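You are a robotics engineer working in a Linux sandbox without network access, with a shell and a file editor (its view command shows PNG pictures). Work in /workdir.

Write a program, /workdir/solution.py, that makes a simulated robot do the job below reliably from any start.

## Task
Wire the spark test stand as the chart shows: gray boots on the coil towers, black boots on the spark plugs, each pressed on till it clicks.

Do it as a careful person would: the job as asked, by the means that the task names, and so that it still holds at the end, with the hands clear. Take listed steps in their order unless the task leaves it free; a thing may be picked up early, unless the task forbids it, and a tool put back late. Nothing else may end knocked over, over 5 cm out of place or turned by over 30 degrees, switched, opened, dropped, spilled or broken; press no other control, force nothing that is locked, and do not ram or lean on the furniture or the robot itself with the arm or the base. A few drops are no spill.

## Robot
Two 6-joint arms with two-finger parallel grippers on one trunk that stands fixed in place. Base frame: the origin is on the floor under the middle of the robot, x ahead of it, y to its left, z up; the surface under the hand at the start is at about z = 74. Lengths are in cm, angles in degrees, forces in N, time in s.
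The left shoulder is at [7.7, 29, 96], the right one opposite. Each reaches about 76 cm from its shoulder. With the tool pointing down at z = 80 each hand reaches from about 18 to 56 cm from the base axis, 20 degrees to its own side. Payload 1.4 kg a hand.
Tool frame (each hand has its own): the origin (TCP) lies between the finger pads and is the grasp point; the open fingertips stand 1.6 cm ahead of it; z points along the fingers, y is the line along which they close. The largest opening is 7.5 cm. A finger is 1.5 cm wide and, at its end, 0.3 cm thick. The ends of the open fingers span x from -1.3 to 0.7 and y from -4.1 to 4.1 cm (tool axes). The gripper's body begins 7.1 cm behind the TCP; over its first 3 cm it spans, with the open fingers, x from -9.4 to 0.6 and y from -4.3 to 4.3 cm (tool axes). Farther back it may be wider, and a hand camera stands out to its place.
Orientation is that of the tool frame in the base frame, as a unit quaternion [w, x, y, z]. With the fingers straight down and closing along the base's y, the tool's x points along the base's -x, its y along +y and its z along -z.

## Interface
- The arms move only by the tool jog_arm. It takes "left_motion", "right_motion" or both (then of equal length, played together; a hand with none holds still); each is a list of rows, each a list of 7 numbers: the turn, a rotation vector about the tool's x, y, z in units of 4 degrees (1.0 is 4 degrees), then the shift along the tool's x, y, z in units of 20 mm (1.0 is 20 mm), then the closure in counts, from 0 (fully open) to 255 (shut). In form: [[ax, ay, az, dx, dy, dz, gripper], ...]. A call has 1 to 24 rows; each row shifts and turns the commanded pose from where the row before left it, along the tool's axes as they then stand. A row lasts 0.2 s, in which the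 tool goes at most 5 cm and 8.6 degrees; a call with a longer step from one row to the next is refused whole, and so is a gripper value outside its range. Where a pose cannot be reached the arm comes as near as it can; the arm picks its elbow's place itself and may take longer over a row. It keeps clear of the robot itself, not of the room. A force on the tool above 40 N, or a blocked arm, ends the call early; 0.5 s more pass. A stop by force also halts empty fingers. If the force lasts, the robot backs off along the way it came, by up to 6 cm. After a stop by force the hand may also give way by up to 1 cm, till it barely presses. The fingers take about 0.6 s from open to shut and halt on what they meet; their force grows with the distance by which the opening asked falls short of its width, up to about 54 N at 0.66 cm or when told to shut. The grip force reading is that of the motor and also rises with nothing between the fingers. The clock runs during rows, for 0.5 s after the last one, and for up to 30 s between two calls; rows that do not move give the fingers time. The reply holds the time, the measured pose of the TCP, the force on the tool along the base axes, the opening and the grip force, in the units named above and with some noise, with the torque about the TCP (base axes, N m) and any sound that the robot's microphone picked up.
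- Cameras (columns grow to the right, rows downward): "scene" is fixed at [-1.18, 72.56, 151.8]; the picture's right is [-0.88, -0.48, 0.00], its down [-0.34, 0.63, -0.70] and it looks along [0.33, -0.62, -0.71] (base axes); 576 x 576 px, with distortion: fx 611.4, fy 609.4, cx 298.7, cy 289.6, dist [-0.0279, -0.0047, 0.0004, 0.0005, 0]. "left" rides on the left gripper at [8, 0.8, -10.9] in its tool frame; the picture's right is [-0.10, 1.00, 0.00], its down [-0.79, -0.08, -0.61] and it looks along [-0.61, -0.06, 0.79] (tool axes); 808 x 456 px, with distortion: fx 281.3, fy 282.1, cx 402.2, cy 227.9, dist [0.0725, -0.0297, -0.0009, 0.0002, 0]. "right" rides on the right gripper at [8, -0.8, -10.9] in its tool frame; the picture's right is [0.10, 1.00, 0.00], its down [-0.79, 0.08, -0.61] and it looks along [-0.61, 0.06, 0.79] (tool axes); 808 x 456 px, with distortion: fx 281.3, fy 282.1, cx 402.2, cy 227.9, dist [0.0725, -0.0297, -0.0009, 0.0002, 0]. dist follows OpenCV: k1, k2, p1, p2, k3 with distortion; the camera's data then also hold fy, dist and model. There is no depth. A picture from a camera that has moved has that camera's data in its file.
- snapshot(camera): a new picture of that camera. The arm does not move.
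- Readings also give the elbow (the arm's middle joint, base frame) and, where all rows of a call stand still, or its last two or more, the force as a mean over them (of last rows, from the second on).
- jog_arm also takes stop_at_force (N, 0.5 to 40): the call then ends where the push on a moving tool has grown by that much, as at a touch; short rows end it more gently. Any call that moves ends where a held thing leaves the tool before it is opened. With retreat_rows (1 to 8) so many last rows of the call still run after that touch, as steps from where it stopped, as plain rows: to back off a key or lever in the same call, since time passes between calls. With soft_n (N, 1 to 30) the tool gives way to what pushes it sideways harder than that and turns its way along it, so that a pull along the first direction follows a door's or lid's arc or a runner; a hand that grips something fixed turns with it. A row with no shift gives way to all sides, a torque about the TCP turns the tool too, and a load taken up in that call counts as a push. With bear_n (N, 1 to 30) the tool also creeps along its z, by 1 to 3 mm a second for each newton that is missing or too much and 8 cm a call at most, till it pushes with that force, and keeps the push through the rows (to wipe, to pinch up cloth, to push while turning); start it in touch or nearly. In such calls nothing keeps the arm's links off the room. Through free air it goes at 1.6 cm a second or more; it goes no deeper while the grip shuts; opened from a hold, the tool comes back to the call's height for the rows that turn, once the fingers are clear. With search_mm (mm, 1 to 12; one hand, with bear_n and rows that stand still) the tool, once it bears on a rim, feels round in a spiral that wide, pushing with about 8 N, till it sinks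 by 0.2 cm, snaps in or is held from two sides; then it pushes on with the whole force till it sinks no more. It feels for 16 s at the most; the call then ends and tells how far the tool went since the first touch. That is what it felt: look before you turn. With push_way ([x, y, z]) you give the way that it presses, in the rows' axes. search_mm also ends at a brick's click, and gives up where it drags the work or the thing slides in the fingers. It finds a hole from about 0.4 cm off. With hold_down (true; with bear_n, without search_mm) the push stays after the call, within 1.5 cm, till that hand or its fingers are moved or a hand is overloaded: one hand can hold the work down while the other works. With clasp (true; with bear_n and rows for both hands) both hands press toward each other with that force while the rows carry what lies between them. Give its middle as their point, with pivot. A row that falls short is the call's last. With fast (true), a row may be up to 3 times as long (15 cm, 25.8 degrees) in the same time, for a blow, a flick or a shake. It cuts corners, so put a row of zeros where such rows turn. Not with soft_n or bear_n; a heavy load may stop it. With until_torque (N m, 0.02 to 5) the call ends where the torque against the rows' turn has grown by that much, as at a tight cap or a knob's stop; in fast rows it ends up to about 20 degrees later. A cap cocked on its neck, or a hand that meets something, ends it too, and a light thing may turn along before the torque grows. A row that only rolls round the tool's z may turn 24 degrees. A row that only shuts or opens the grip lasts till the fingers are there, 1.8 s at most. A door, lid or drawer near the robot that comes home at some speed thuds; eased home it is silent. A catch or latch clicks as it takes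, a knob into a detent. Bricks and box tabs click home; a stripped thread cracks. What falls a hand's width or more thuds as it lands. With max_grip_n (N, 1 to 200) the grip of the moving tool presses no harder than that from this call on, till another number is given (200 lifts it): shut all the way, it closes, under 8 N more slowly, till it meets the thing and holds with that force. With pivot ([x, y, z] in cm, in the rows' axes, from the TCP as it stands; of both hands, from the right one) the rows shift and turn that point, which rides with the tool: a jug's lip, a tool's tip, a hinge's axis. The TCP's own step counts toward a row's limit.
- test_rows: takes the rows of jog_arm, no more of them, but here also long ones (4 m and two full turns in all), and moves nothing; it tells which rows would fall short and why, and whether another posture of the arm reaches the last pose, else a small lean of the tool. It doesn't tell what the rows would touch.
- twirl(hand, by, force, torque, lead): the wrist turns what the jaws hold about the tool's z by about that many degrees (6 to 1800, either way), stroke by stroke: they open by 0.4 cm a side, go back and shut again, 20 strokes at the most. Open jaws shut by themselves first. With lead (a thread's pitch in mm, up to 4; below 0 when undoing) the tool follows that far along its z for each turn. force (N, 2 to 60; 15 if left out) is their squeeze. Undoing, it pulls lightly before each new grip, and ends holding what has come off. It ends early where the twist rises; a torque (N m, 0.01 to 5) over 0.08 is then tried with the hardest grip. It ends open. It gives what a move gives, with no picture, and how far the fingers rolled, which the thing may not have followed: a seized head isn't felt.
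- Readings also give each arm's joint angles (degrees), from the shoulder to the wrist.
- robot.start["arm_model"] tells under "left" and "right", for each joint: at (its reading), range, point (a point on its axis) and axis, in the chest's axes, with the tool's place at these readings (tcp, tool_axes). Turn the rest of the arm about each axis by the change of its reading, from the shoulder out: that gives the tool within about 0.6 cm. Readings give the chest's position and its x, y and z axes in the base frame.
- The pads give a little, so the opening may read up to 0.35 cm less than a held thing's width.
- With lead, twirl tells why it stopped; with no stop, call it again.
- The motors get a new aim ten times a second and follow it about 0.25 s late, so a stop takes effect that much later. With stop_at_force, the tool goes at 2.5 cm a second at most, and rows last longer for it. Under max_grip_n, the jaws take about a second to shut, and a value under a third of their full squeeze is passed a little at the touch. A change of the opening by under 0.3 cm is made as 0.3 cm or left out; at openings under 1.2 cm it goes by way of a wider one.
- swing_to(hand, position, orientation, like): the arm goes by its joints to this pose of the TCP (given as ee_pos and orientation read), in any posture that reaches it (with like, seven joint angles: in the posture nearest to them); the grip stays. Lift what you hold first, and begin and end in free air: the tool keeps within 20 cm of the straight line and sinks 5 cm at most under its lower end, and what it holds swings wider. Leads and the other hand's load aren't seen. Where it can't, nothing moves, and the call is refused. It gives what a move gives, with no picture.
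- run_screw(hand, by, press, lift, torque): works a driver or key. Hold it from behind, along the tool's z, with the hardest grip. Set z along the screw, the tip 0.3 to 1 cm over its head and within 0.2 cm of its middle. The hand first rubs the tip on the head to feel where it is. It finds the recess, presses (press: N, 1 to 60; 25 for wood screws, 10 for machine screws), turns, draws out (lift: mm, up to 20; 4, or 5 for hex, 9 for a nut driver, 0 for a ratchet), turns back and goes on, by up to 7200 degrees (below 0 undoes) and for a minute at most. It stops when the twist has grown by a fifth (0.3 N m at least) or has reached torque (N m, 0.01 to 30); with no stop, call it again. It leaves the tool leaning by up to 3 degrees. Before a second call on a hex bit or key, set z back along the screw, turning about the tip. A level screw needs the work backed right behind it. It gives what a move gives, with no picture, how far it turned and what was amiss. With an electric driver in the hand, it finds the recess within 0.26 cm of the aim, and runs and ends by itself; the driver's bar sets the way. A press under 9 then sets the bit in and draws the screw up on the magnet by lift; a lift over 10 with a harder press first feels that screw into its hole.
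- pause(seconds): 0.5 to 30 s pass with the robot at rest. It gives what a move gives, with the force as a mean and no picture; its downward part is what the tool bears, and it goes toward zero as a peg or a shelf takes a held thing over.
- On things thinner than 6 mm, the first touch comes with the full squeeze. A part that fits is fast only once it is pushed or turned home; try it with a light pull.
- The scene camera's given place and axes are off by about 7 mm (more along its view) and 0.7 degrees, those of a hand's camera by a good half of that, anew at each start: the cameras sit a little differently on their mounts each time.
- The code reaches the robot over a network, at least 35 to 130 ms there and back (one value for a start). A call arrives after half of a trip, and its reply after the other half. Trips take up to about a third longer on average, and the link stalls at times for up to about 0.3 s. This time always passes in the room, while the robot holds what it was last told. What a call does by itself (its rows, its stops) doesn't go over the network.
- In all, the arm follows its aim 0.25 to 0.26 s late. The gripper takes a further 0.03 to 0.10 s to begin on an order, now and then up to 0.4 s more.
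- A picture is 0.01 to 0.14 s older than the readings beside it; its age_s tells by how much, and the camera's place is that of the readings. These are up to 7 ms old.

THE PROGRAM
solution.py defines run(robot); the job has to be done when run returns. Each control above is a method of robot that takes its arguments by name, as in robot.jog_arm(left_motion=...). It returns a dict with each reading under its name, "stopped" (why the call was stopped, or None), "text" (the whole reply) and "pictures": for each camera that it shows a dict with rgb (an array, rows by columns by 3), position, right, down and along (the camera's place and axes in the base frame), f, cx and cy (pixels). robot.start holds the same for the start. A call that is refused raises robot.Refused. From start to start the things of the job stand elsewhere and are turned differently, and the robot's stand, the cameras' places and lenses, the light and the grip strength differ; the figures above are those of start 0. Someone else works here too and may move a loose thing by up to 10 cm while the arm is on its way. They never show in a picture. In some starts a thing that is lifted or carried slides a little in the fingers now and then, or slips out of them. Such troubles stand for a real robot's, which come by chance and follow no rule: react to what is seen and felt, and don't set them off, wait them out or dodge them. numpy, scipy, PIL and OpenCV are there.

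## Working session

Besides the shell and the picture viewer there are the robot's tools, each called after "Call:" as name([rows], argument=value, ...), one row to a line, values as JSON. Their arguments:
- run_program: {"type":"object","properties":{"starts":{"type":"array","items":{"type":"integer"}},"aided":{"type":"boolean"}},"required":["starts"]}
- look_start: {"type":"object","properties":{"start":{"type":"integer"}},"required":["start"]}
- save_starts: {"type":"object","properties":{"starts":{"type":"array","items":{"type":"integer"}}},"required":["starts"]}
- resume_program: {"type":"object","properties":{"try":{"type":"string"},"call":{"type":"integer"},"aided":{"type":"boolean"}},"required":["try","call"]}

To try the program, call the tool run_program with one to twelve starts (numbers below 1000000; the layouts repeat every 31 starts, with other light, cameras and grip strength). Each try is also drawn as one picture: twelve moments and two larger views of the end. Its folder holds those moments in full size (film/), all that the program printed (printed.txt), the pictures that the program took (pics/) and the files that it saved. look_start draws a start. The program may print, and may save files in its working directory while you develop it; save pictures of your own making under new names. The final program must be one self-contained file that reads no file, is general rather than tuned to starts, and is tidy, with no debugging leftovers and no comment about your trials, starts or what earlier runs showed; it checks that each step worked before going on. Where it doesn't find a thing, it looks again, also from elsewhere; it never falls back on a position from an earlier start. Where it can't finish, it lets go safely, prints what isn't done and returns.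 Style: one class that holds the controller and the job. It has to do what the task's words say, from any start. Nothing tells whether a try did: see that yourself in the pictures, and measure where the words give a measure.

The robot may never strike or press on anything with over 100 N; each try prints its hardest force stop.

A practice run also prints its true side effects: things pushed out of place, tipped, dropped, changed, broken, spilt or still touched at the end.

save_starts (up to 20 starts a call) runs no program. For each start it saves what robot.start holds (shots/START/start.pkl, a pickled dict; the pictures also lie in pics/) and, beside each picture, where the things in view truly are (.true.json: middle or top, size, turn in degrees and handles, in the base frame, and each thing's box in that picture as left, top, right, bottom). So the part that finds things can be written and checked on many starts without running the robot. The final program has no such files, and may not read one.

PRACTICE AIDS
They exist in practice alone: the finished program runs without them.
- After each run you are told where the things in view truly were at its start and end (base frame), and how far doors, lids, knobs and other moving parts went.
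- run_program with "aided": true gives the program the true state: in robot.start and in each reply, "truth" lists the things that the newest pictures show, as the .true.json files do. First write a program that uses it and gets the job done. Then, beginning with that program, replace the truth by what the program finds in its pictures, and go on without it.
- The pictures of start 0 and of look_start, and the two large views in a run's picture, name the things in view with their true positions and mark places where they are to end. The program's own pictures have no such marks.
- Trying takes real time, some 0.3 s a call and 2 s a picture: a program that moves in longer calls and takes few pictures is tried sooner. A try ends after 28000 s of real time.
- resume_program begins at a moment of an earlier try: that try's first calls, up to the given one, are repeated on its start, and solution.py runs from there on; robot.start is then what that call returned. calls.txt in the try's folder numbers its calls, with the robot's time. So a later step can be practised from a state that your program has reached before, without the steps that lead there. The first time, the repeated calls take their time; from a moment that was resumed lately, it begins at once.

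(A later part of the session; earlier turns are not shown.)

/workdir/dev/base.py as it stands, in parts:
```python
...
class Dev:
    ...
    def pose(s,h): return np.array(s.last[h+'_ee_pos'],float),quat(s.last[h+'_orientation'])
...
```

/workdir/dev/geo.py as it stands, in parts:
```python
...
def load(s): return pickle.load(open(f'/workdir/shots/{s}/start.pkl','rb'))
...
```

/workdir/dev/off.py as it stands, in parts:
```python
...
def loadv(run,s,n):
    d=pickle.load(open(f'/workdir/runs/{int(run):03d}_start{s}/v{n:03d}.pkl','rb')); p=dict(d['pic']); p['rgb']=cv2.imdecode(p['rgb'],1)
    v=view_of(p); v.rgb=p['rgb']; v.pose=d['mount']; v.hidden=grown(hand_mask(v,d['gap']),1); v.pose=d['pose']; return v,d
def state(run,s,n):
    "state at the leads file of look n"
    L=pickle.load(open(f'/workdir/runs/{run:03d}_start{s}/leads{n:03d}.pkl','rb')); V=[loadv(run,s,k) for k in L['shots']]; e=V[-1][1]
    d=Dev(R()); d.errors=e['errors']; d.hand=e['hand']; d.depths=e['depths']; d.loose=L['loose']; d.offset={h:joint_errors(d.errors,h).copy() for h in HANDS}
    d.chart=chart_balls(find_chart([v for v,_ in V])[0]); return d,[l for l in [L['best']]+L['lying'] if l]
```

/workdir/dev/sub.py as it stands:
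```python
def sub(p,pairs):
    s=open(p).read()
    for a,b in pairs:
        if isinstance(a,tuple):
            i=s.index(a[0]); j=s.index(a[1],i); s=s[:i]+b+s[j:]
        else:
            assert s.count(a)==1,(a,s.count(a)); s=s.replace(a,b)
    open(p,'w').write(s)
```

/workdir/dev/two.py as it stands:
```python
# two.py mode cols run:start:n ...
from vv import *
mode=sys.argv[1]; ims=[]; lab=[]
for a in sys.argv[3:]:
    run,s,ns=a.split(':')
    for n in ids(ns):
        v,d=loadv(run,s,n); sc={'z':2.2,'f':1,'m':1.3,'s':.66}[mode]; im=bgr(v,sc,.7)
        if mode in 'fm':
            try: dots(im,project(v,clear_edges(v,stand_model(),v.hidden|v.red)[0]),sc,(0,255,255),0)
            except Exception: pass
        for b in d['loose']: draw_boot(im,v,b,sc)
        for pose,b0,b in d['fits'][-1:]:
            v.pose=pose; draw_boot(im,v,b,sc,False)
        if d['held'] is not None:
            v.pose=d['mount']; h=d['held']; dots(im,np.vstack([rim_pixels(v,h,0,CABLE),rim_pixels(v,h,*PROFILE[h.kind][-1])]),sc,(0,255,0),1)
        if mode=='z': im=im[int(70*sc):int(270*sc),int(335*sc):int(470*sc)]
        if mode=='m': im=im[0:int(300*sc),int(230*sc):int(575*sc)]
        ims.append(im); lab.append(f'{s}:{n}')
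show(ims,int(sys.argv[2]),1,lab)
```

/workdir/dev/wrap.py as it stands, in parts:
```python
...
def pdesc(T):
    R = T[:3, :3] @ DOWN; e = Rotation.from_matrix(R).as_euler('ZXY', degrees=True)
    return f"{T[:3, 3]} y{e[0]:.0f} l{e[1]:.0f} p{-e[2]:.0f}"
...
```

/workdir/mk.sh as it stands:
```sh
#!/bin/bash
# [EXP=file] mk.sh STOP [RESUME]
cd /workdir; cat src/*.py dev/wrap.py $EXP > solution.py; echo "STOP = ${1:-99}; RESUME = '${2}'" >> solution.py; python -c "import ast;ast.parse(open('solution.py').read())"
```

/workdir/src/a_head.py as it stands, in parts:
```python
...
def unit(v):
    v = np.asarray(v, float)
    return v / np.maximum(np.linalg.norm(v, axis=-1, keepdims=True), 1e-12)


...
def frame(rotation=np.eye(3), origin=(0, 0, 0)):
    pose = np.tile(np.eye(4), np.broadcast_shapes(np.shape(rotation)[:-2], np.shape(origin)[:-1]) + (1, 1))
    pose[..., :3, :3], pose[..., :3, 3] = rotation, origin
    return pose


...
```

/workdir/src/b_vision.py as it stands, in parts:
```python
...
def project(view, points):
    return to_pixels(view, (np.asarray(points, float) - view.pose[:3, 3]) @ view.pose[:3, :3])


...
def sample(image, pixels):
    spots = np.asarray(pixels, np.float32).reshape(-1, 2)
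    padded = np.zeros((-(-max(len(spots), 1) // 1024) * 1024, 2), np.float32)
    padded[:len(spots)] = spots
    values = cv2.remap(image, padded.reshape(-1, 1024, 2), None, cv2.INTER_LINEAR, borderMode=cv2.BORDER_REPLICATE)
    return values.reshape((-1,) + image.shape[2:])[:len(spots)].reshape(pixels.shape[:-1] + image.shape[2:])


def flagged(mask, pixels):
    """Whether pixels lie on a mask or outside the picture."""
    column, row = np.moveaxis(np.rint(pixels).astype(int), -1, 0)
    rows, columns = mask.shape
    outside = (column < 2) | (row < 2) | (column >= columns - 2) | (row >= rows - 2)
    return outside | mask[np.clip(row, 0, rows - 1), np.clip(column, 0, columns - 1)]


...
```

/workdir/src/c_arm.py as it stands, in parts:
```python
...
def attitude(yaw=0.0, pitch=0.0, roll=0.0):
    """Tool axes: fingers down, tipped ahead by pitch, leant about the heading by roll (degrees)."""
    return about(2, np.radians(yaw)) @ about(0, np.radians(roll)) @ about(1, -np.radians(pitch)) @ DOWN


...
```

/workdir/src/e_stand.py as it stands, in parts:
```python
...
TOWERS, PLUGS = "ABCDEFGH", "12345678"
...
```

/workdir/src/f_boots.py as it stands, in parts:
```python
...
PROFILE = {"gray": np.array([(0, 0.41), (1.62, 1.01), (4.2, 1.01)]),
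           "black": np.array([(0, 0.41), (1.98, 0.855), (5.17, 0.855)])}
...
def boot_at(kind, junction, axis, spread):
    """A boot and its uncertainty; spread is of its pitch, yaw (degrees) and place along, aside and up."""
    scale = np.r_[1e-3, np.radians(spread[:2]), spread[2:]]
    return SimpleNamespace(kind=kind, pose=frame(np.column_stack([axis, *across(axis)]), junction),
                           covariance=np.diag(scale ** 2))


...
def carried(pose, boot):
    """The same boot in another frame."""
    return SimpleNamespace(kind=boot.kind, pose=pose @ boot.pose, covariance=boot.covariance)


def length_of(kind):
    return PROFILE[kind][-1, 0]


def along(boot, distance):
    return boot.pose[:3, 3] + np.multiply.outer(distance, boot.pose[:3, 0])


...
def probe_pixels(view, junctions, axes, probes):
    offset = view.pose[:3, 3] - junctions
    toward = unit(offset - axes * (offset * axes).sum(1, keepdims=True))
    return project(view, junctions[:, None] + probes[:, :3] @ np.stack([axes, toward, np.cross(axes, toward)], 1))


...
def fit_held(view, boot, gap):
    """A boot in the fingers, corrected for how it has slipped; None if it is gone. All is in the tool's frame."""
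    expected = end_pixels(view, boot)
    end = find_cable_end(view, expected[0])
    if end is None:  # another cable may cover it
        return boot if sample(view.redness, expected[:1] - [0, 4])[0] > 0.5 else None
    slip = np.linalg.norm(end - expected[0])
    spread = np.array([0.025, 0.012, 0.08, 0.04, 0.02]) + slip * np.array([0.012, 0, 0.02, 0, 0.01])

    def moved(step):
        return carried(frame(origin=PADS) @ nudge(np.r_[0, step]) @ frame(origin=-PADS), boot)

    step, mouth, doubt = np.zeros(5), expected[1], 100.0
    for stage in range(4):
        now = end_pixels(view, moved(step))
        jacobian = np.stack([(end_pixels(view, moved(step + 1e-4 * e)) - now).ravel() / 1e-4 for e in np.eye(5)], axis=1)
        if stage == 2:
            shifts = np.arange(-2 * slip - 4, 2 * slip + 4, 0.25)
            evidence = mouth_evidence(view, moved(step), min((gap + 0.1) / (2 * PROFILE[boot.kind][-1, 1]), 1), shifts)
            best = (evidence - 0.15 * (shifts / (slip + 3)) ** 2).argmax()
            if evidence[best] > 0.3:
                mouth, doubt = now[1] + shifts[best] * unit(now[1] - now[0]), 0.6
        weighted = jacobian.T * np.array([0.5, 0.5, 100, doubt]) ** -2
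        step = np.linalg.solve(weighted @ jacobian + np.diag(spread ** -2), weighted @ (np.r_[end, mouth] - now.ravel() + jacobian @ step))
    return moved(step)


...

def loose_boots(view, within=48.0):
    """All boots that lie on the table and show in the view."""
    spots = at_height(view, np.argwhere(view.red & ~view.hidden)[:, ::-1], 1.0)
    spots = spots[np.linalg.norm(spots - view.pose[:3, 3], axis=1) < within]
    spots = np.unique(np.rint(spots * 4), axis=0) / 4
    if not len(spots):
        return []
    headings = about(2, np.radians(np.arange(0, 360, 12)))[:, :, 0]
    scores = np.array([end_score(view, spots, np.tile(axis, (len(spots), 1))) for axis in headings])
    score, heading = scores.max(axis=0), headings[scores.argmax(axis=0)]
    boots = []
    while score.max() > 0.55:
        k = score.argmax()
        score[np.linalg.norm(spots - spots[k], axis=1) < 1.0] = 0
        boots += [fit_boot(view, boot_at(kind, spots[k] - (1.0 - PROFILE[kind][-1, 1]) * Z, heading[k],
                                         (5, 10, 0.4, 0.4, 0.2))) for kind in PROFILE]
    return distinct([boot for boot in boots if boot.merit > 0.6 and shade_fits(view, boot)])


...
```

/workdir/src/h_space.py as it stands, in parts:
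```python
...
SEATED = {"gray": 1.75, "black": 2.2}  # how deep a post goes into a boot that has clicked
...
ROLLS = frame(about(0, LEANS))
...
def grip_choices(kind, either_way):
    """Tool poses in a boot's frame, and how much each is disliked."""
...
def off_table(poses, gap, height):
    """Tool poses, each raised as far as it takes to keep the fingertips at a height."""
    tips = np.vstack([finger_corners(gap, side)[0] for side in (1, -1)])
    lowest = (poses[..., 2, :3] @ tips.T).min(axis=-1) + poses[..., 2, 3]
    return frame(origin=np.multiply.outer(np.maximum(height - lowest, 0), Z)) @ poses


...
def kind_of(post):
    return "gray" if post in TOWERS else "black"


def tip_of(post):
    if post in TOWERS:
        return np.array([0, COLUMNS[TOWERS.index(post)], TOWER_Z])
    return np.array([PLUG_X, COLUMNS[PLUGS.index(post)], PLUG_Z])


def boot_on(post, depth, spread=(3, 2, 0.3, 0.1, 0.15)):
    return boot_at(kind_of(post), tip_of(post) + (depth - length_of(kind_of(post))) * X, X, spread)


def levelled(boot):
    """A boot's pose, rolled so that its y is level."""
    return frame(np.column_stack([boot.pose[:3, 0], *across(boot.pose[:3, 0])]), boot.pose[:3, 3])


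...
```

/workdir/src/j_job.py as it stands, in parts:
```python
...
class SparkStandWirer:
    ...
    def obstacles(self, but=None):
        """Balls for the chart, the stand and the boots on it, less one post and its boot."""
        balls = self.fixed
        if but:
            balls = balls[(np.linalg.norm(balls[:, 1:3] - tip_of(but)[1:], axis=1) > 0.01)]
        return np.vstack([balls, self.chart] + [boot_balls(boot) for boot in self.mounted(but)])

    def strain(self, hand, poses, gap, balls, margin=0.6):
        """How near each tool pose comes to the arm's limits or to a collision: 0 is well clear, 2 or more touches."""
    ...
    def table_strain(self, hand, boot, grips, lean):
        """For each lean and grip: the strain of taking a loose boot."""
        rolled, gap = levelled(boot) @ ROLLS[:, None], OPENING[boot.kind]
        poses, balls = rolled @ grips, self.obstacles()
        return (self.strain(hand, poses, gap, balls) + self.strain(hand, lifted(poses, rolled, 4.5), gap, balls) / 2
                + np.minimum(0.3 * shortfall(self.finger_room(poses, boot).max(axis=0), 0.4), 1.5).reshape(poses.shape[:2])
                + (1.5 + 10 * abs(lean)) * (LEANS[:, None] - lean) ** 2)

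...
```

```bash
cd /workdir && cat > dev/t47.py <<'E'
exec(open('/workdir/dev/off.py').read())
def W(*a): pass
d,L=state(25,56,8); d.loose=[]
cases=[('D',(-3.7,12,32),'D','3'),('D',(-3,10.1,22),'D','3'),('D',(-2.9,8.6,10),'D','3'),('F',(-3.07,-13.7,-18),'D3E4F','5'),('G',(-3,-16.9,-12),'D3E4F5G','6'),('C',(-3,14,20),'DE4FGH5678C','3')]
P=np.array([-16,-13,-10,-7,-4,0,5,10,15,22]); G=frame(attitude(0*P,P),[-1.6,0,.3])
for sx in (27,30,32):
    d.errors[12]=sx; d.errors[13]=0; print('stand',sx)
    for t,(x,y,h),on,post in cases:
        d.depths={p:SEATED[kind_of(p)] for p in on}; d.hand='left' if y>0 else 'right'; out=[]
        a=np.radians(h); ax=np.array([np.cos(a),np.sin(a),0]); b0=boot_at('black',np.array([x,y,.88])-2.58*ax,ax,np.ones(5))
        for back in (0,1.5,3,4.5):
            b=carried(frame(origin=-back*X),b0)
            grips,dis=grip_choices('black',False); c=d.table_strain(d.hand,b,grips,0)+dis; r,g=np.unravel_index(c.argmin(),c.shape)
            pc=d.strain(d.hand,levelled(b)@ROLLS[:,None]@G,2.1,d.obstacles()); r2,g2=np.unravel_index(pc.argmin(),pc.shape)
            out.append(f"{c.min():5.1f} ({pdesc(ROLLS[r]@grips[g]).split(']')[1][4:].strip():8s}) [{pc.min():4.1f} p{P[g2]:3d}]")
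        print('  ',t,f'{str((x,y,h)):20s}',*out)
E
python dev/t47.py; cat src/d_hand.py | head -40
```

```text
stand 27
   D (-3.7, 12, 32)         2.8 (l-7 p-4 ) [ 8.6 p -7]   1.1 (l-7 p-4 ) [10.7 p-13]   0.2 (l0 p-4  ) [17.3 p-16]   0.3 (l7 p-4  ) [27.9 p  0]
   D (-3, 10.1, 22)        11.5 (l-7 p-4 ) [ 9.0 p -4]   2.2 (l-7 p-4 ) [10.7 p -7]   0.6 (l0 p-4  ) [13.4 p-10]   0.2 (l0 p-4  ) [22.4 p-16]
   D (-2.9, 8.6, 10)       10.1 (l0 p1   ) [ 8.8 p -7]   2.7 (l-7 p-4 ) [11.0 p-10]   0.4 (l0 p-4  ) [13.2 p-13]   0.2 (l0 p-4  ) [13.6 p-16]
   F (-3.07, -13.7, -18)   11.6 (l14 p-10) [ 9.5 p -7]   3.5 (l0 p-4  ) [11.2 p-10]   0.5 (l0 p-4  ) [14.6 p-13]   0.4 (l0 p-4  ) [20.1 p-16]
   G (-3, -16.9, -12)       2.7 (l14 p-10) [ 9.2 p -7]   0.8 (l0 p-4  ) [11.3 p-10]   0.3 (l0 p-4  ) [14.5 p-16]   0.4 (l0 p-4  ) [14.8 p-16]
   C (-3, 14, 20)          11.0 (l-7 p-4 ) [ 8.9 p -4]   2.4 (l-7 p-4 ) [11.1 p -7]   0.4 (l0 p-4  ) [13.3 p-13]   0.2 (l0 p-4  ) [20.6 p-16]
stand 30
   D (-3.7, 12, 32)         0.9 (l7 p5   ) [ 8.6 p -7]   0.6 (l7 p1   ) [ 7.7 p -7]   0.2 (l0 p-4  ) [ 7.6 p -7]   0.2 (l0 p-4  ) [ 9.0 p-13]
   D (-3, 10.1, 22)         4.6 (l7 p9   ) [ 8.8 p -4]   2.1 (l-7 p-4 ) [ 7.6 p -7]   0.6 (l0 p-4  ) [ 7.7 p -7]   0.2 (l0 p-4  ) [ 8.6 p-10]
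   D (-2.9, 8.6, 10)        2.1 (l-7 p5  ) [ 8.7 p -7]   1.7 (l-7 p1  ) [ 7.8 p -7]   0.4 (l0 p-4  ) [ 7.7 p -7]   0.2 (l0 p-4  ) [ 9.0 p-13]
   F (-3.07, -13.7, -18)    2.9 (l-7 p5  ) [ 9.4 p -7]   1.3 (l-7 p1  ) [ 8.3 p -7]   0.4 (l0 p-4  ) [ 8.2 p-10]   0.4 (l0 p-4  ) [ 8.8 p-10]
   G (-3, -16.9, -12)       0.3 (l7 p5   ) [ 9.1 p -7]   0.3 (l7 p-4  ) [ 8.3 p -7]   0.3 (l0 p-4  ) [ 8.1 p-10]   0.3 (l0 p-4  ) [ 9.0 p-13]
   C (-3, 14, 20)           4.1 (l7 p9   ) [ 9.0 p -4]   1.9 (l7 p1   ) [ 7.6 p -7]   0.4 (l0 p-4  ) [ 7.7 p -7]   0.2 (l0 p-4  ) [ 8.7 p-10]
stand 32
   D (-3.7, 12, 32)         0.6 (l7 p9   ) [ 6.7 p -4]   0.1 (l0 p5   ) [ 7.6 p -7]   0.2 (l7 p1   ) [ 7.7 p -7]   0.2 (l0 p-4  ) [ 7.6 p -7]
   D (-3, 10.1, 22)         2.7 (l7 p9   ) [ 6.3 p -4]   0.3 (l-7 p5  ) [ 7.7 p -7]   0.2 (l0 p1   ) [ 7.6 p -7]   0.2 (l0 p-4  ) [ 7.7 p -7]
   D (-2.9, 8.6, 10)        1.7 (l-7 p5  ) [ 6.4 p -4]   0.3 (l-7 p5  ) [ 7.7 p -7]   0.2 (l0 p1   ) [ 7.7 p -7]   0.2 (l0 p-4  ) [ 7.7 p -7]
   F (-3.07, -13.7, -18)    1.3 (l-7 p9  ) [ 6.5 p -4]   0.2 (l0 p5   ) [ 8.2 p -7]   0.2 (l0 p1   ) [ 8.1 p-10]   0.2 (l0 p-4  ) [ 8.2 p-10]
   G (-3, -16.9, -12)       0.3 (l7 p5   ) [ 6.7 p -4]   0.2 (l7 p1   ) [ 8.2 p -7]   0.2 (l0 p1   ) [ 8.1 p-10]   0.2 (l0 p-4  ) [ 8.1 p-10]
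   C (-3, 14, 20)           2.3 (l7 p9   ) [ 6.4 p -4]   0.3 (l0 p5   ) [ 7.7 p -7]   0.2 (l0 p1   ) [ 7.7 p -7]   0.2 (l0 p-4  ) [ 7.7 p -7]


# -------------------------------------------------------------------- hand

FINGER_BACK = 0.68
FINGER = np.array([[1.36, -0.87, 0.25], [-1.38, -3.0, 0.75], [-5.3, -7.1, 2.45], [-7.1, -9.4, 2.45]])  # z, x, thickness


def finger_corners(gap, side):
    """Corners of a finger's cross-sections, from the tip to the root."""
    return np.array([[(x, side * (gap / 2 + y), z) for x in (FINGER_BACK, front) for y in (0, thickness)]
                     for z, front, thickness in FINGER])


def hand_mask(view, gap):
    """Where the hand shows in its own camera; the view's pose is in the tool frame."""
    solids = [np.array(list(itertools.product((-9.4, 0.8), (-4.5, 4.5), (-10.0, -6.2))))]
    for side in (1, -1):
        corners = finger_corners(gap, side)
        solids += [corners[:2], corners[1:]]
    return covered(view, solids)


def finger_edges(view, gap):
    """Points on the fingers' outlines, their pixels, normals and the signs of their contrast."""
    outer = [(FINGER_BACK, 0.25, 1.36), (FINGER_BACK, 0.754, -1.38), (FINGER_BACK, 1.72, -3.67)]
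    tip = [(FINGER_BACK, 0, 1.36), (FINGER_BACK, 0.25, 1.36)]
    inner = [(-0.87, 0.01, 1.31), (-2.59, 0.07, -0.7), (-4.17, 0.14, -3.3)]
    lines = [(outer, (14, 22), -Y), (tip, (3,), -Z), (inner, (8, 10), Y)]
    points, tangents, inward = [], [], []
    for side, (line, counts, way) in itertools.product((1, -1), lines):
        line = (np.array(line) + [0, gap / 2, 0]) * [1, side, 1]
        for start, end, count in zip(line, line[1:], counts):
            points.append(start + np.linspace(0.15, 0.85, count)[:, None] * (end - start))
            tangents.append(np.tile(unit(end - start), (count, 1)))
            inward.append(np.tile(way * [1, side, 1], (count, 1)))
    points = np.vstack(points)
    pixels, normals = normals_in(view, points, np.vstack(tangents))
    return points, pixels, normals, -np.sign(((project(view, points + 0.05 * np.vstack(inward)) - pixels) * normals).sum(1))
```

```bash
cd /workdir && cat > dev/t47.py <<'E'
exec(open('/workdir/dev/off.py').read())
def W(*a): pass
d,L=state(25,56,8); d.loose=[]
cases=[('D',(-3.7,12,32),'D','3'),('D',(-3,10.1,22),'D','3'),('D',(-2.9,8.6,10),'D','3'),('F',(-3.07,-13.7,-18),'D3E4F','5'),('C',(-3,14,20),'DE4FGH5678C','3')]
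P,Ln=np.array(list(itertools.product([-16,-13,-10,-7,-4,0,5,10,15,22],[0,8,-8,16,-16]))).T
for sx in (27,30,32):
    d.errors[12]=sx; d.errors[13]=0; print('stand',sx)
    for t,(x,y,h),on,post in cases:
        d.depths={p:SEATED[kind_of(p)] for p in on}; d.hand='left' if y>0 else 'right'; out=[]
        a=np.radians(h); ax=np.array([np.cos(a),np.sin(a),0]); b0=boot_at('black',np.array([x,y,.88])-2.58*ax,ax,np.ones(5))
        for st,sk in ((0.7,0),(-1,0),(0.7,25),(-1,25),(-1,45)):
            G=off_table(frame(attitude(h+sk*np.sign(y)+0*P,P,Ln),along(b0,st)+[0,0,.7]),2.1,.2)
            pc=d.strain(d.hand,G,2.4+sk/30,d.obstacles())+d.strain(d.hand,frame(origin=-3*X)@G,2.1,d.obstacles()); k=pc.argmin()
            out.append(f"{pc.min():5.1f} p{P[k]:3d} l{Ln[k]:3d} |")
        print('  ',t,f'{str((x,y,h)):20s}',*out)
E
python dev/t47.py; cat src/c_arm.py | sed -n 1,50p; grep -n "def attitude" -A8 src/*.py
```

```text
stand 27
   D (-3.7, 12, 32)         2.7 p-13 l-16 |   7.3 p -7 l  8 |   6.1 p -4 l  8 |  11.0 p-13 l 16 |  14.5 p-16 l 16 |
   D (-3, 10.1, 22)         4.3 p -7 l -8 |   2.6 p-10 l -8 |   3.8 p -7 l  0 |   9.4 p -4 l 16 |  10.2 p-10 l 16 |
   D (-2.9, 8.6, 10)        5.1 p -7 l -8 |   2.4 p -7 l -8 |   3.4 p -4 l  0 |   8.9 p -4 l  8 |  13.4 p -4 l 16 |
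   F (-3.07, -13.7, -18)    3.6 p-10 l 16 |   1.9 p-10 l  8 |   4.8 p-16 l  8 |  10.5 p -4 l-16 |   4.9 p-16 l-16 |
   C (-3, 14, 20)           3.7 p-13 l-16 |   1.9 p-10 l -8 |   2.7 p-16 l -8 |   6.9 p-16 l  8 |   4.7 p-16 l 16 |
stand 30
   D (-3.7, 12, 32)         1.3 p-13 l-16 |   0.4 p -7 l  0 |   0.9 p -7 l -8 |   0.4 p -7 l  0 |   1.3 p-16 l  8 |
   D (-3, 10.1, 22)         2.4 p -7 l -8 |   0.4 p -7 l  0 |   1.0 p -7 l -8 |   0.4 p -7 l  0 |   0.4 p-10 l  0 |
   D (-2.9, 8.6, 10)        3.5 p -4 l -8 |   0.4 p -7 l  0 |   2.0 p -7 l -8 |   0.4 p -7 l  0 |   0.4 p -7 l  0 |
   F (-3.07, -13.7, -18)    1.9 p-10 l 16 |   0.4 p -7 l  0 |   2.2 p-10 l 16 |   0.7 p -7 l  0 |   0.4 p-16 l  0 |
   C (-3, 14, 20)           2.6 p-10 l-16 |   0.4 p -7 l  0 |   1.4 p -7 l -8 |   0.5 p -7 l  0 |   0.4 p-16 l  0 |
stand 32
   D (-3.7, 12, 32)         1.0 p -4 l  0 |   0.4 p -7 l  0 |   0.5 p  0 l  0 |   0.4 p -7 l  0 |   0.4 p-16 l  0 |
   D (-3, 10.1, 22)         2.4 p -7 l -8 |   0.4 p -7 l  0 |   1.0 p -7 l -8 |   0.4 p -7 l  0 |   0.4 p  0 l  0 |
   D (-2.9, 8.6, 10)        3.5 p -4 l -8 |   0.4 p -7 l  0 |   2.0 p -7 l -8 |   0.4 p -7 l  0 |   0.4 p -7 l  0 |
   F (-3.07, -13.7, -18)    1.9 p-10 l 16 |   0.4 p -7 l  0 |   2.1 p-10 l 16 |   0.7 p -7 l  0 |   0.3 p  0 l  0 |
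   C (-3, 14, 20)           2.6 p-10 l-16 |   0.4 p -7 l  0 |   1.4 p -7 l -8 |   0.5 p -7 l  0 |   0.4 p-16 l  0 |


# --------------------------------------------------------------- kinematics

HANDS = {"left": 1, "right": -1}
DOWN = np.diag([-1.0, 1.0, -1.0])
BASE = np.array([6.0, 30.0, 96.0])
WRIST = np.array([-4.42, 0.0, -16.62])
SHOULDER, UPPER_ARM, FOREARM, LINK, CROOK = 2.0, 26.4, 25.22, 7.4, np.radians(13.76)
STIFFNESS = 100 * np.array([400, 600, 600, 24, 15, 10.0])  # N cm per rad
LIMITS = np.radians([[-148, 173], [-88, 118], [2, 175], [-88, 88], [2, 178], [-118, 118]])


def about(axis, angles):
    """Rotation matrices about a coordinate axis (0, 1 or 2), for any array of angles."""
    angles = np.asarray(angles, float)
    i, j = (axis + 1) % 3, (axis + 2) % 3
    matrices = np.zeros(angles.shape + (3, 3))
    matrices[..., axis, axis] = 1
    matrices[..., i, i] = matrices[..., j, j] = np.cos(angles)
    matrices[..., j, i], matrices[..., i, j] = np.sin(angles), -np.sin(angles)
    return matrices


def attitude(yaw=0.0, pitch=0.0, roll=0.0):
    """Tool axes: fingers down, tipped ahead by pitch, leant about the heading by roll (degrees)."""
    return about(2, np.radians(yaw)) @ about(0, np.radians(roll)) @ about(1, -np.radians(pitch)) @ DOWN


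def mirrored(hand, poses):
    """The right arm is the mirror image of the left one."""
    flip = np.array([1, HANDS[hand], 1, 1])
    return poses * flip * flip[:, None]


def joints_for(hand, poses, errors=0.0):
    """Joint readings for tool poses, and how far (rad) they stay from a limit; negative out of reach."""
    poses = mirrored(hand, poses)
    wrist = poses[..., :3, 3] + poses[..., :3, :3] @ WRIST - BASE
    azimuth = np.arctan2(wrist[..., 1], wrist[..., 0])
    local = about(2, -azimuth) @ poses[..., :3, :3] @ DOWN
    dip = np.arctan2(local[..., 0, 2], local[..., 2, 2])
    out = np.hypot(wrist[..., 0], wrist[..., 1]) - SHOULDER + LINK * np.sin(dip)
    up = wrist[..., 2] + LINK * np.cos(dip)
    cosine = (out ** 2 + up ** 2 - UPPER_ARM ** 2 - FOREARM ** 2) / (2 * UPPER_ARM * FOREARM)
    bend = np.arccos(np.clip(cosine, -1, 1))
    lift = np.arctan2(out, up) - np.arctan2(FOREARM * np.sin(bend), UPPER_ARM + FOREARM * np.cos(bend))
    joints = np.stack([-azimuth, lift, bend + CROOK, np.pi + dip - lift - bend - CROOK,
                       np.arccos(np.clip(local[..., 1, 2], -1, 1)),
                       np.arctan2(local[..., 1, 0], local[..., 1, 1])], axis=-1) - errors
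src/c_arm.py:25:def attitude(yaw=0.0, pitch=0.0, roll=0.0):
src/c_arm.py-26-    """Tool axes: fingers down, tipped ahead by pitch, leant about the heading by roll (degrees)."""
src/c_arm.py-27-    return about(2, np.radians(yaw)) @ about(0, np.radians(roll)) @ about(1, -np.radians(pitch)) @ DOWN
src/c_arm.py-28-
src/c_arm.py-29-
src/c_arm.py-30-def mirrored(hand, poses):
src/c_arm.py-31-    """The right arm is the mirror image of the left one."""
src/c_arm.py-32-    flip = np.array([1, HANDS[hand], 1, 1])
src/c_arm.py-33-    return poses * flip * flip[:, None]
```

```bash
cd /workdir && python dev/lg.py 25 32 2 lrbqf | sed -n 6,16p; python dev/lg.py 25 42 8 lrbqft | tail -9;  python dev/lg.py 25 42 12 lrbqf | sed -n 6,14p; python dev/lg.py 25 42 16 lrbqfop; cd dev; python two.py m 4 25:42:103,108,123,163,164,165 25:53:17,18
```

```text
# LEAD look 26 g[-8.19 -22.03 1.09] yaw118 up2 m1.04 wing -1 ends 2 others 3
   look 27 c106 r share 0.84 at [-7.22 -22.06 7.11] y118 l6 p10 corr [-0.01 -0.07 -0.08] [0.2 -0.92 0.04] gap 3.23 cpu 2.7
   reach c108 [-8.15 -22.33 4.11] y119 l0 p9 [-0.03 -0.09 -0.19] [-0.06 -0.01 -0.01] F [1.9, -0.7, -0.7]
   look 28 c109 r share 0.88 at [-8.3 -22.44 4.09] y119 l0 p9 corr [-0.09 -0.09 -0.02] [-0.06 0.21 -0.12] gap 3.23 cpu 1.4
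   reach c110 [-8.15 -22.39 2] y119 l0 p8 [-0.01 -0.06 0.07] F [-0.4, 0.7, 1.5]
   look 29 c111 r share 0.83 at [-8.11 -22.43 2.11] y119 l-0 p8 corr [0.05 0.02 0.04] [0.02 0.04 0.14] gap 3.23 cpu 1.6
   boot g[-8.32 -22.12 1.07] yaw120 up-0 m1.04
!! call 112 stopped in row 1 (right hand): the force on the tool passed its limit at 40 N (the readings are from after the stop); the commanded pose i
   squeeze gap 1.22 53.0
   follow c113 [-8.13 -22.23 6.01] y120 l-0 p8 F [-1.2, 0.2, -1.4] gap 1.22
   follow c114 [-6.32 -26.32 25.04] y57 l0 p9 F [2.9, 0.0, 0.3] gap 1.22
# PINCHPLAN cost 1.64 [32.57 -41.98 2.15] y-26 l20 p36
# PINCH look 103
   travel c440 t704 r [32.57 -41.98 6.15] y-26 l20 p36 err [-0.02 0.21 -0.1] q [15 67 48 22 99 43.]
   look 103 c441 r share 0.00 at [32.55 -41.77 6.05] y-25 l20 p36 corr [0 0 0.] [0 0 0.] gap 2.13 cpu 1.6
   reach c442 [32.48 -42.16 2.95] y-26 l20 p36 [-0.05 0.18 -0.03] F [-0.2, 0.5, 1.6]
   squeeze gap 0.0 40.6
# NOTE c444 look 103 move H to H: the fingers missed the cable
   reach c446 [31.46 -41.36 4.33] y-24 l22 p37 [-0.13 0.22 -0.47] F [5.7, 1.1, -1.4]
   reach c447 [31.33 -41.14 6.87] y-24 l22 p37 [-0.04 0.26 -0.39] F [-0.3, -0.2, -4.0]
# LEAD look 122 g[22.51 -30.86 0.74] yaw139 up1 m1.02 wing -1 ends 2 others 0
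# PINCHPLAN cost 2.21 [27.24 -35.49 2.02] y134 l-20 p-0
# PINCH look 123
   look 123 c522 r share 0.00 at [27.21 -35.39 5.81] y134 l-20 p0 corr [0 0 0.] [0 0 0.] gap 2.1 cpu 1.4
   reach c523 [27.53 -35.21 2.82] y134 l-20 p-0 [-0.06 0.12 -0.12] F [-4.5, -2.3, 1.2]
   squeeze gap 0.56 54.8
   follow c526 [27.54 -34.75 3.6] y134 l-20 p0 F [-1.9, -1.6, -1.4] gap 0.56
   follow c527 [19.45 -40.41 2.02] y104 l-20 p0 F [1.0, -0.2, 0.8] gap 0.56
   reach c529 [18.61 -40.76 4.29] y104 l-19 p0 [-0.07 0.26 -0.22] F [5.3, 2.3, -2.2]
== op 16 H->5 c748 t1142 real 1879
   look 161 c751 r share 0.71 at [-3.22 -20.25 11.7] y-0 l0 p-0 corr [0.12 0.04 -0.06] [-0.06 0.1 -0.19] gap 3.22 cpu 1.6
   look 162 c753 r share 0.97 at [-4.14 -23.05 11.96] y60 l-0 p-0 corr [0.03 -0.09 0.08] [-0.04 -0.14 -0.05] gap 3.22 cpu 1.5
   loose b[-0.96 -20.8 0.77] yaw-11 up-1 m1.04; g[6.06 -7.23 1.03] yaw133 up0 m0.77; g[6.47 -6.14 0.89] yaw-61 up-4 m0.58
# BLACK look 162 b[-0.96 -20.8 0.77] yaw-11 up-1 m1.04
   plan b[-0.96 -20.8 0.77] yaw-11 up-1 m1.04 -> left cost 3.23 grip [2.27 0 1.01] y-0 l0 p-4 cpu 0.3
   look 163 c756 l share 0.84 at [-0.81 -20.86 6.61] y-11 l1 p-5 corr [0.08 -0.06 -0.12] [0.3 -0.6 -0.22] gap 2.94 cpu 1.8
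   plan b[-1.05 -20.79 0.85] yaw-11 up-2 m1.04 -> left cost 2.26 grip [1.92 0 0.9] y-0 l0 p17 cpu 0.2
   reach c758 [-1.6 -20.68 3.97] y-11 l0 p15 [0.19 -0.11 -0.22] [-0 0.02 -0.07] F [1.8, -2.0, -1.5]
   look 164 c759 l share 0.86 at [-1.51 -20.45 3.78] y-11 l0 p15 corr [0.09 0.21 -0.11] [0 0.02 0.13] gap 2.94 cpu 1.8
   reach c760 [-1.71 -20.61 1.81] y-11 l0 p15 [0.06 0.04 0.1] F [0.4, 0.5, 0.9]
   look 165 c761 l share 0.83 at [-1.57 -20.54 1.88] y-11 l0 p15 corr [0.08 0.04 -0.03] [0.01 -0.18 0.08] gap 2.94 cpu 1.4
# NOTE c761 look 165 move H to 5: the boot isn't where it was seen
== end 1175.2 1923.5069553852081
```

View /workdir/dev/z.png

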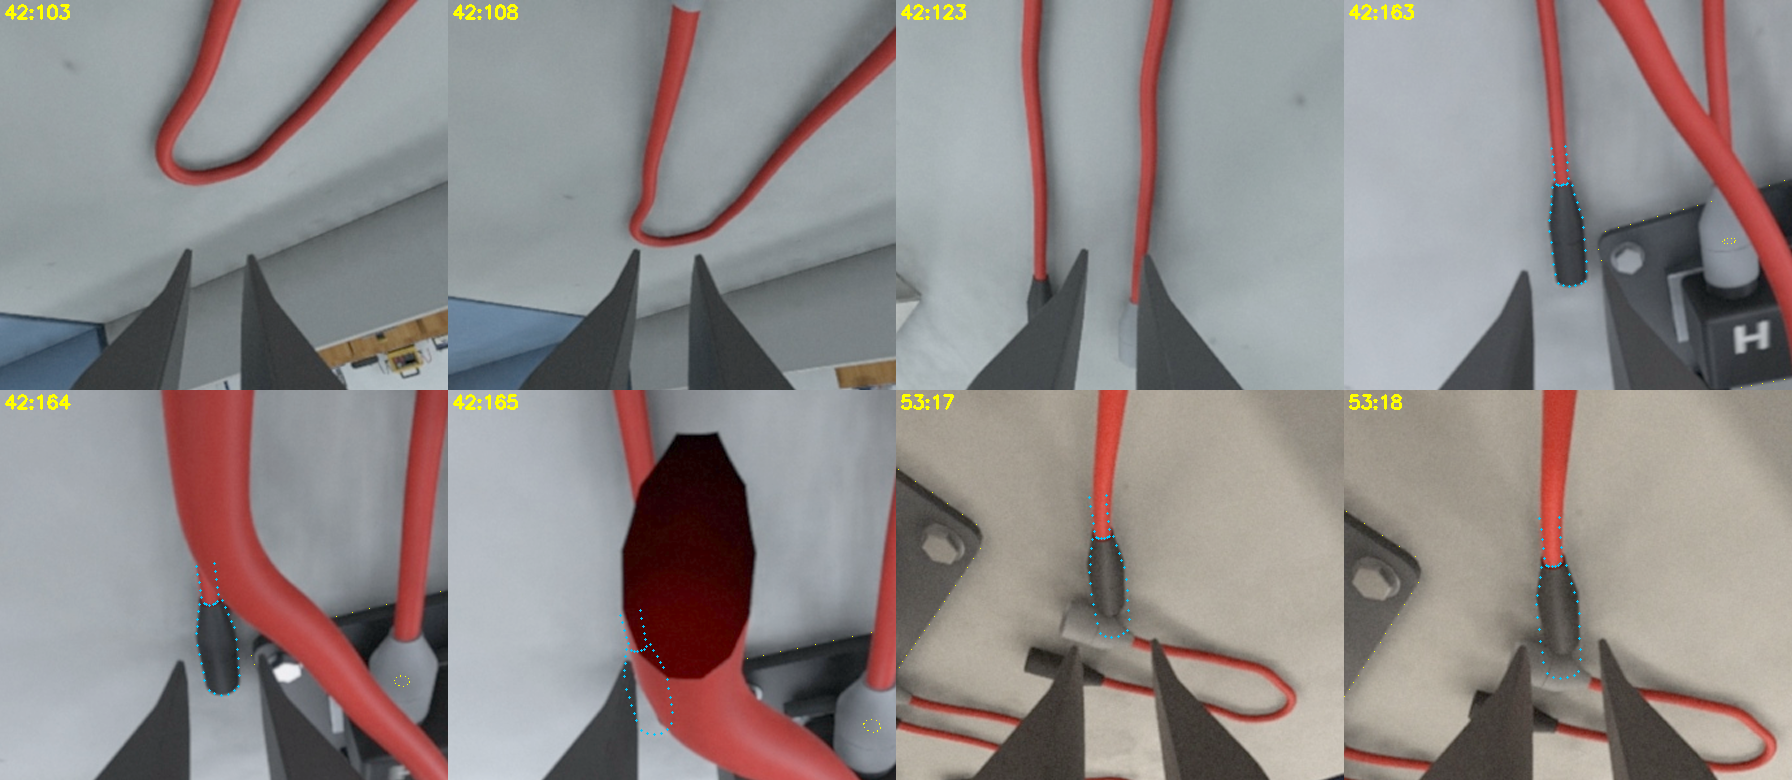

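```bash
cd /workdir && python - <<'E'
import sys; sys.path.insert(0,'dev')
from sub import sub
sub('src/f_boots.py',[
(('''    slip = np.linalg.norm(end - expected[0])
''','''    def moved(step)'''),'''    slip = np.linalg.norm(end - expected[0])

'''),
('''            shifts = np.arange(-2 * slip - 4, 2 * slip + 4, 0.25)
''','''            shifts = np.arange(-2 * slip - 24, 2 * slip + 4, 0.25)
'''),
('''            best = (evidence - 0.15 * (shifts / (slip + 3)) ** 2).argmax()
            if evidence[best] > 0.3:
                mouth, doubt = now[1] + shifts[best] * unit(now[1] - now[0]), 0.6
''','''            best = (evidence - np.minimum(0.15 * (shifts / (slip + 3)) ** 2, 0.45)).argmax()
            if evidence[best] > 0.3:
                mouth, doubt = now[1] + shifts[best] * unit(now[1] - now[0]), 0.6
                slip = max(slip, abs(shifts[best]) - 4)
        spread = np.array([0.025, 0.012, 0.08, 0.04, 0.02]) + slip * np.array([0.012, 0, 0.02, 0, 0.01])
'''),
('''def loose_boots(''','''def behind_cable(view, boot):
    """Whether some cable comes between the camera and the boot."""
    return flagged(view.red, project(view, along(boot, np.linspace(0.5, 3.5, 7)))).mean() > 0.3


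def post_is_bare(view, boot):
    """Whether a post, dark for a gray boot and light for a black one, shows where this boot should cover it."""
    probes = np.array([(length_of(boot.kind) - s, 0.45, y) for s in (0.4, 0.6, 0.8) for y in (-0.15, 0, 0.15)])
    pixels = probe_pixels(view, boot.pose[None, :3, 3], boot.pose[None, :3, 0], probes)[0]
    shades = sample(view.light, pixels[~flagged(view.hidden | view.red, pixels)]) / np.percentile(view.light, 85)
    return len(shades) > 3 and (np.median(shades) > 0.55) == (boot.kind == "black")


def is_propped(boot):
    return along(boot, 2.0)[2] > PROFILE[boot.kind][-1, 1] + 0.45


def loose_boots('''),
])
E
./mk.sh 99; cat > dev/t48.py <<'E'
exec(open('/workdir/dev/off.py').read())
import glob
old={}; exec(''.join(open(f).read() for f in sorted(glob.glob('/workdir/old/src_v23/[a-f]*.py'))),old)
n_=0; res={'gray':[[],[]],'black':[[],[]]}
for run,s in ((25,32),(25,42),(25,53),(25,56),(20,20),(20,24),(20,1),(20,5)):
    for f in sorted(glob.glob(f'/workdir/runs/{run:03d}_start{s}/v*.pkl')):
        d=pickle.load(open(f,'rb')); n=d['n']
        if d.get('held0') is not None:
            v,d=loadv(run,s,n); v.pose=d['mount']; a=old['fit_held'](v,d['held0'],d['gap']); b=fit_held(v,d['held0'],d['gap']); n_+=1
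            if a and b:
                e=along(b,length_of(b.kind))-along(a,length_of(a.kind))
                if np.linalg.norm(e)>.08: print(run,s,n,a.kind,e,np.degrees(b.pose[2,0]-a.pose[2,0]).round(1))
        elif len(d['fits'])==1 and d['fits'][0][1].pose[2,3]>3 and d['share']>0:
            v,d=loadv(run,s,n); b=d['fits'][0][1]; post=min(TOWERS+PLUGS,key=lambda p:np.linalg.norm(tip_of(p)-along(b,3.5)))
            def sh(boot):
                probes = np.array([(length_of(boot.kind) - s, 0.45, y) for s in (0.4, 0.6, 0.8) for y in (-0.15, 0, 0.15)])
                pixels = probe_pixels(v, boot.pose[None, :3, 3], boot.pose[None, :3, 0], probes)[0]
                x=sample(v.light, pixels[~flagged(v.hidden | v.red, pixels)]) / np.percentile(v.light, 85); return np.median(x) if len(x)>3 else np.nan
            res[b.kind][0].append(sh(b))
            if post_is_bare(v,b): print('bare',run,s,n,post)
            for p in TOWERS+PLUGS:
                if p not in d['depths'] and abs(tip_of(p)[1]-tip_of(post)[1])<5 and kind_of(p)==b.kind: res[b.kind][1].append(sh(boot_on(p,1.5)))
print(n_)
for k in res:
    for x in res[k]: print(k,len(x),np.isnan(x).sum(),np.nanpercentile(x,[0,3,10,50,90,97,100]))
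E
time python dev/t48.py
```

```text
25 53 21 black [0.46 0.01 0.27] 7.9
bare 25 53 22 5
bare 25 53 29 B
bare 25 56 27 5
bare 25 56 29 B
117
gray 46 0 [0.32 0.52 0.64 0.74 0.87 0.88 0.89]
gray 51 1 [0.12 0.14 0.17 0.25 0.3  0.31 0.32]
black 95 0 [0.17 0.2  0.22 0.27 0.29 0.34 1.4 ]
black 88 1 [0.75 0.86 1.   1.26 1.38 1.44 1.46]
real	0m6.107s
user	0m5.698s
sys	0m0.176s
```

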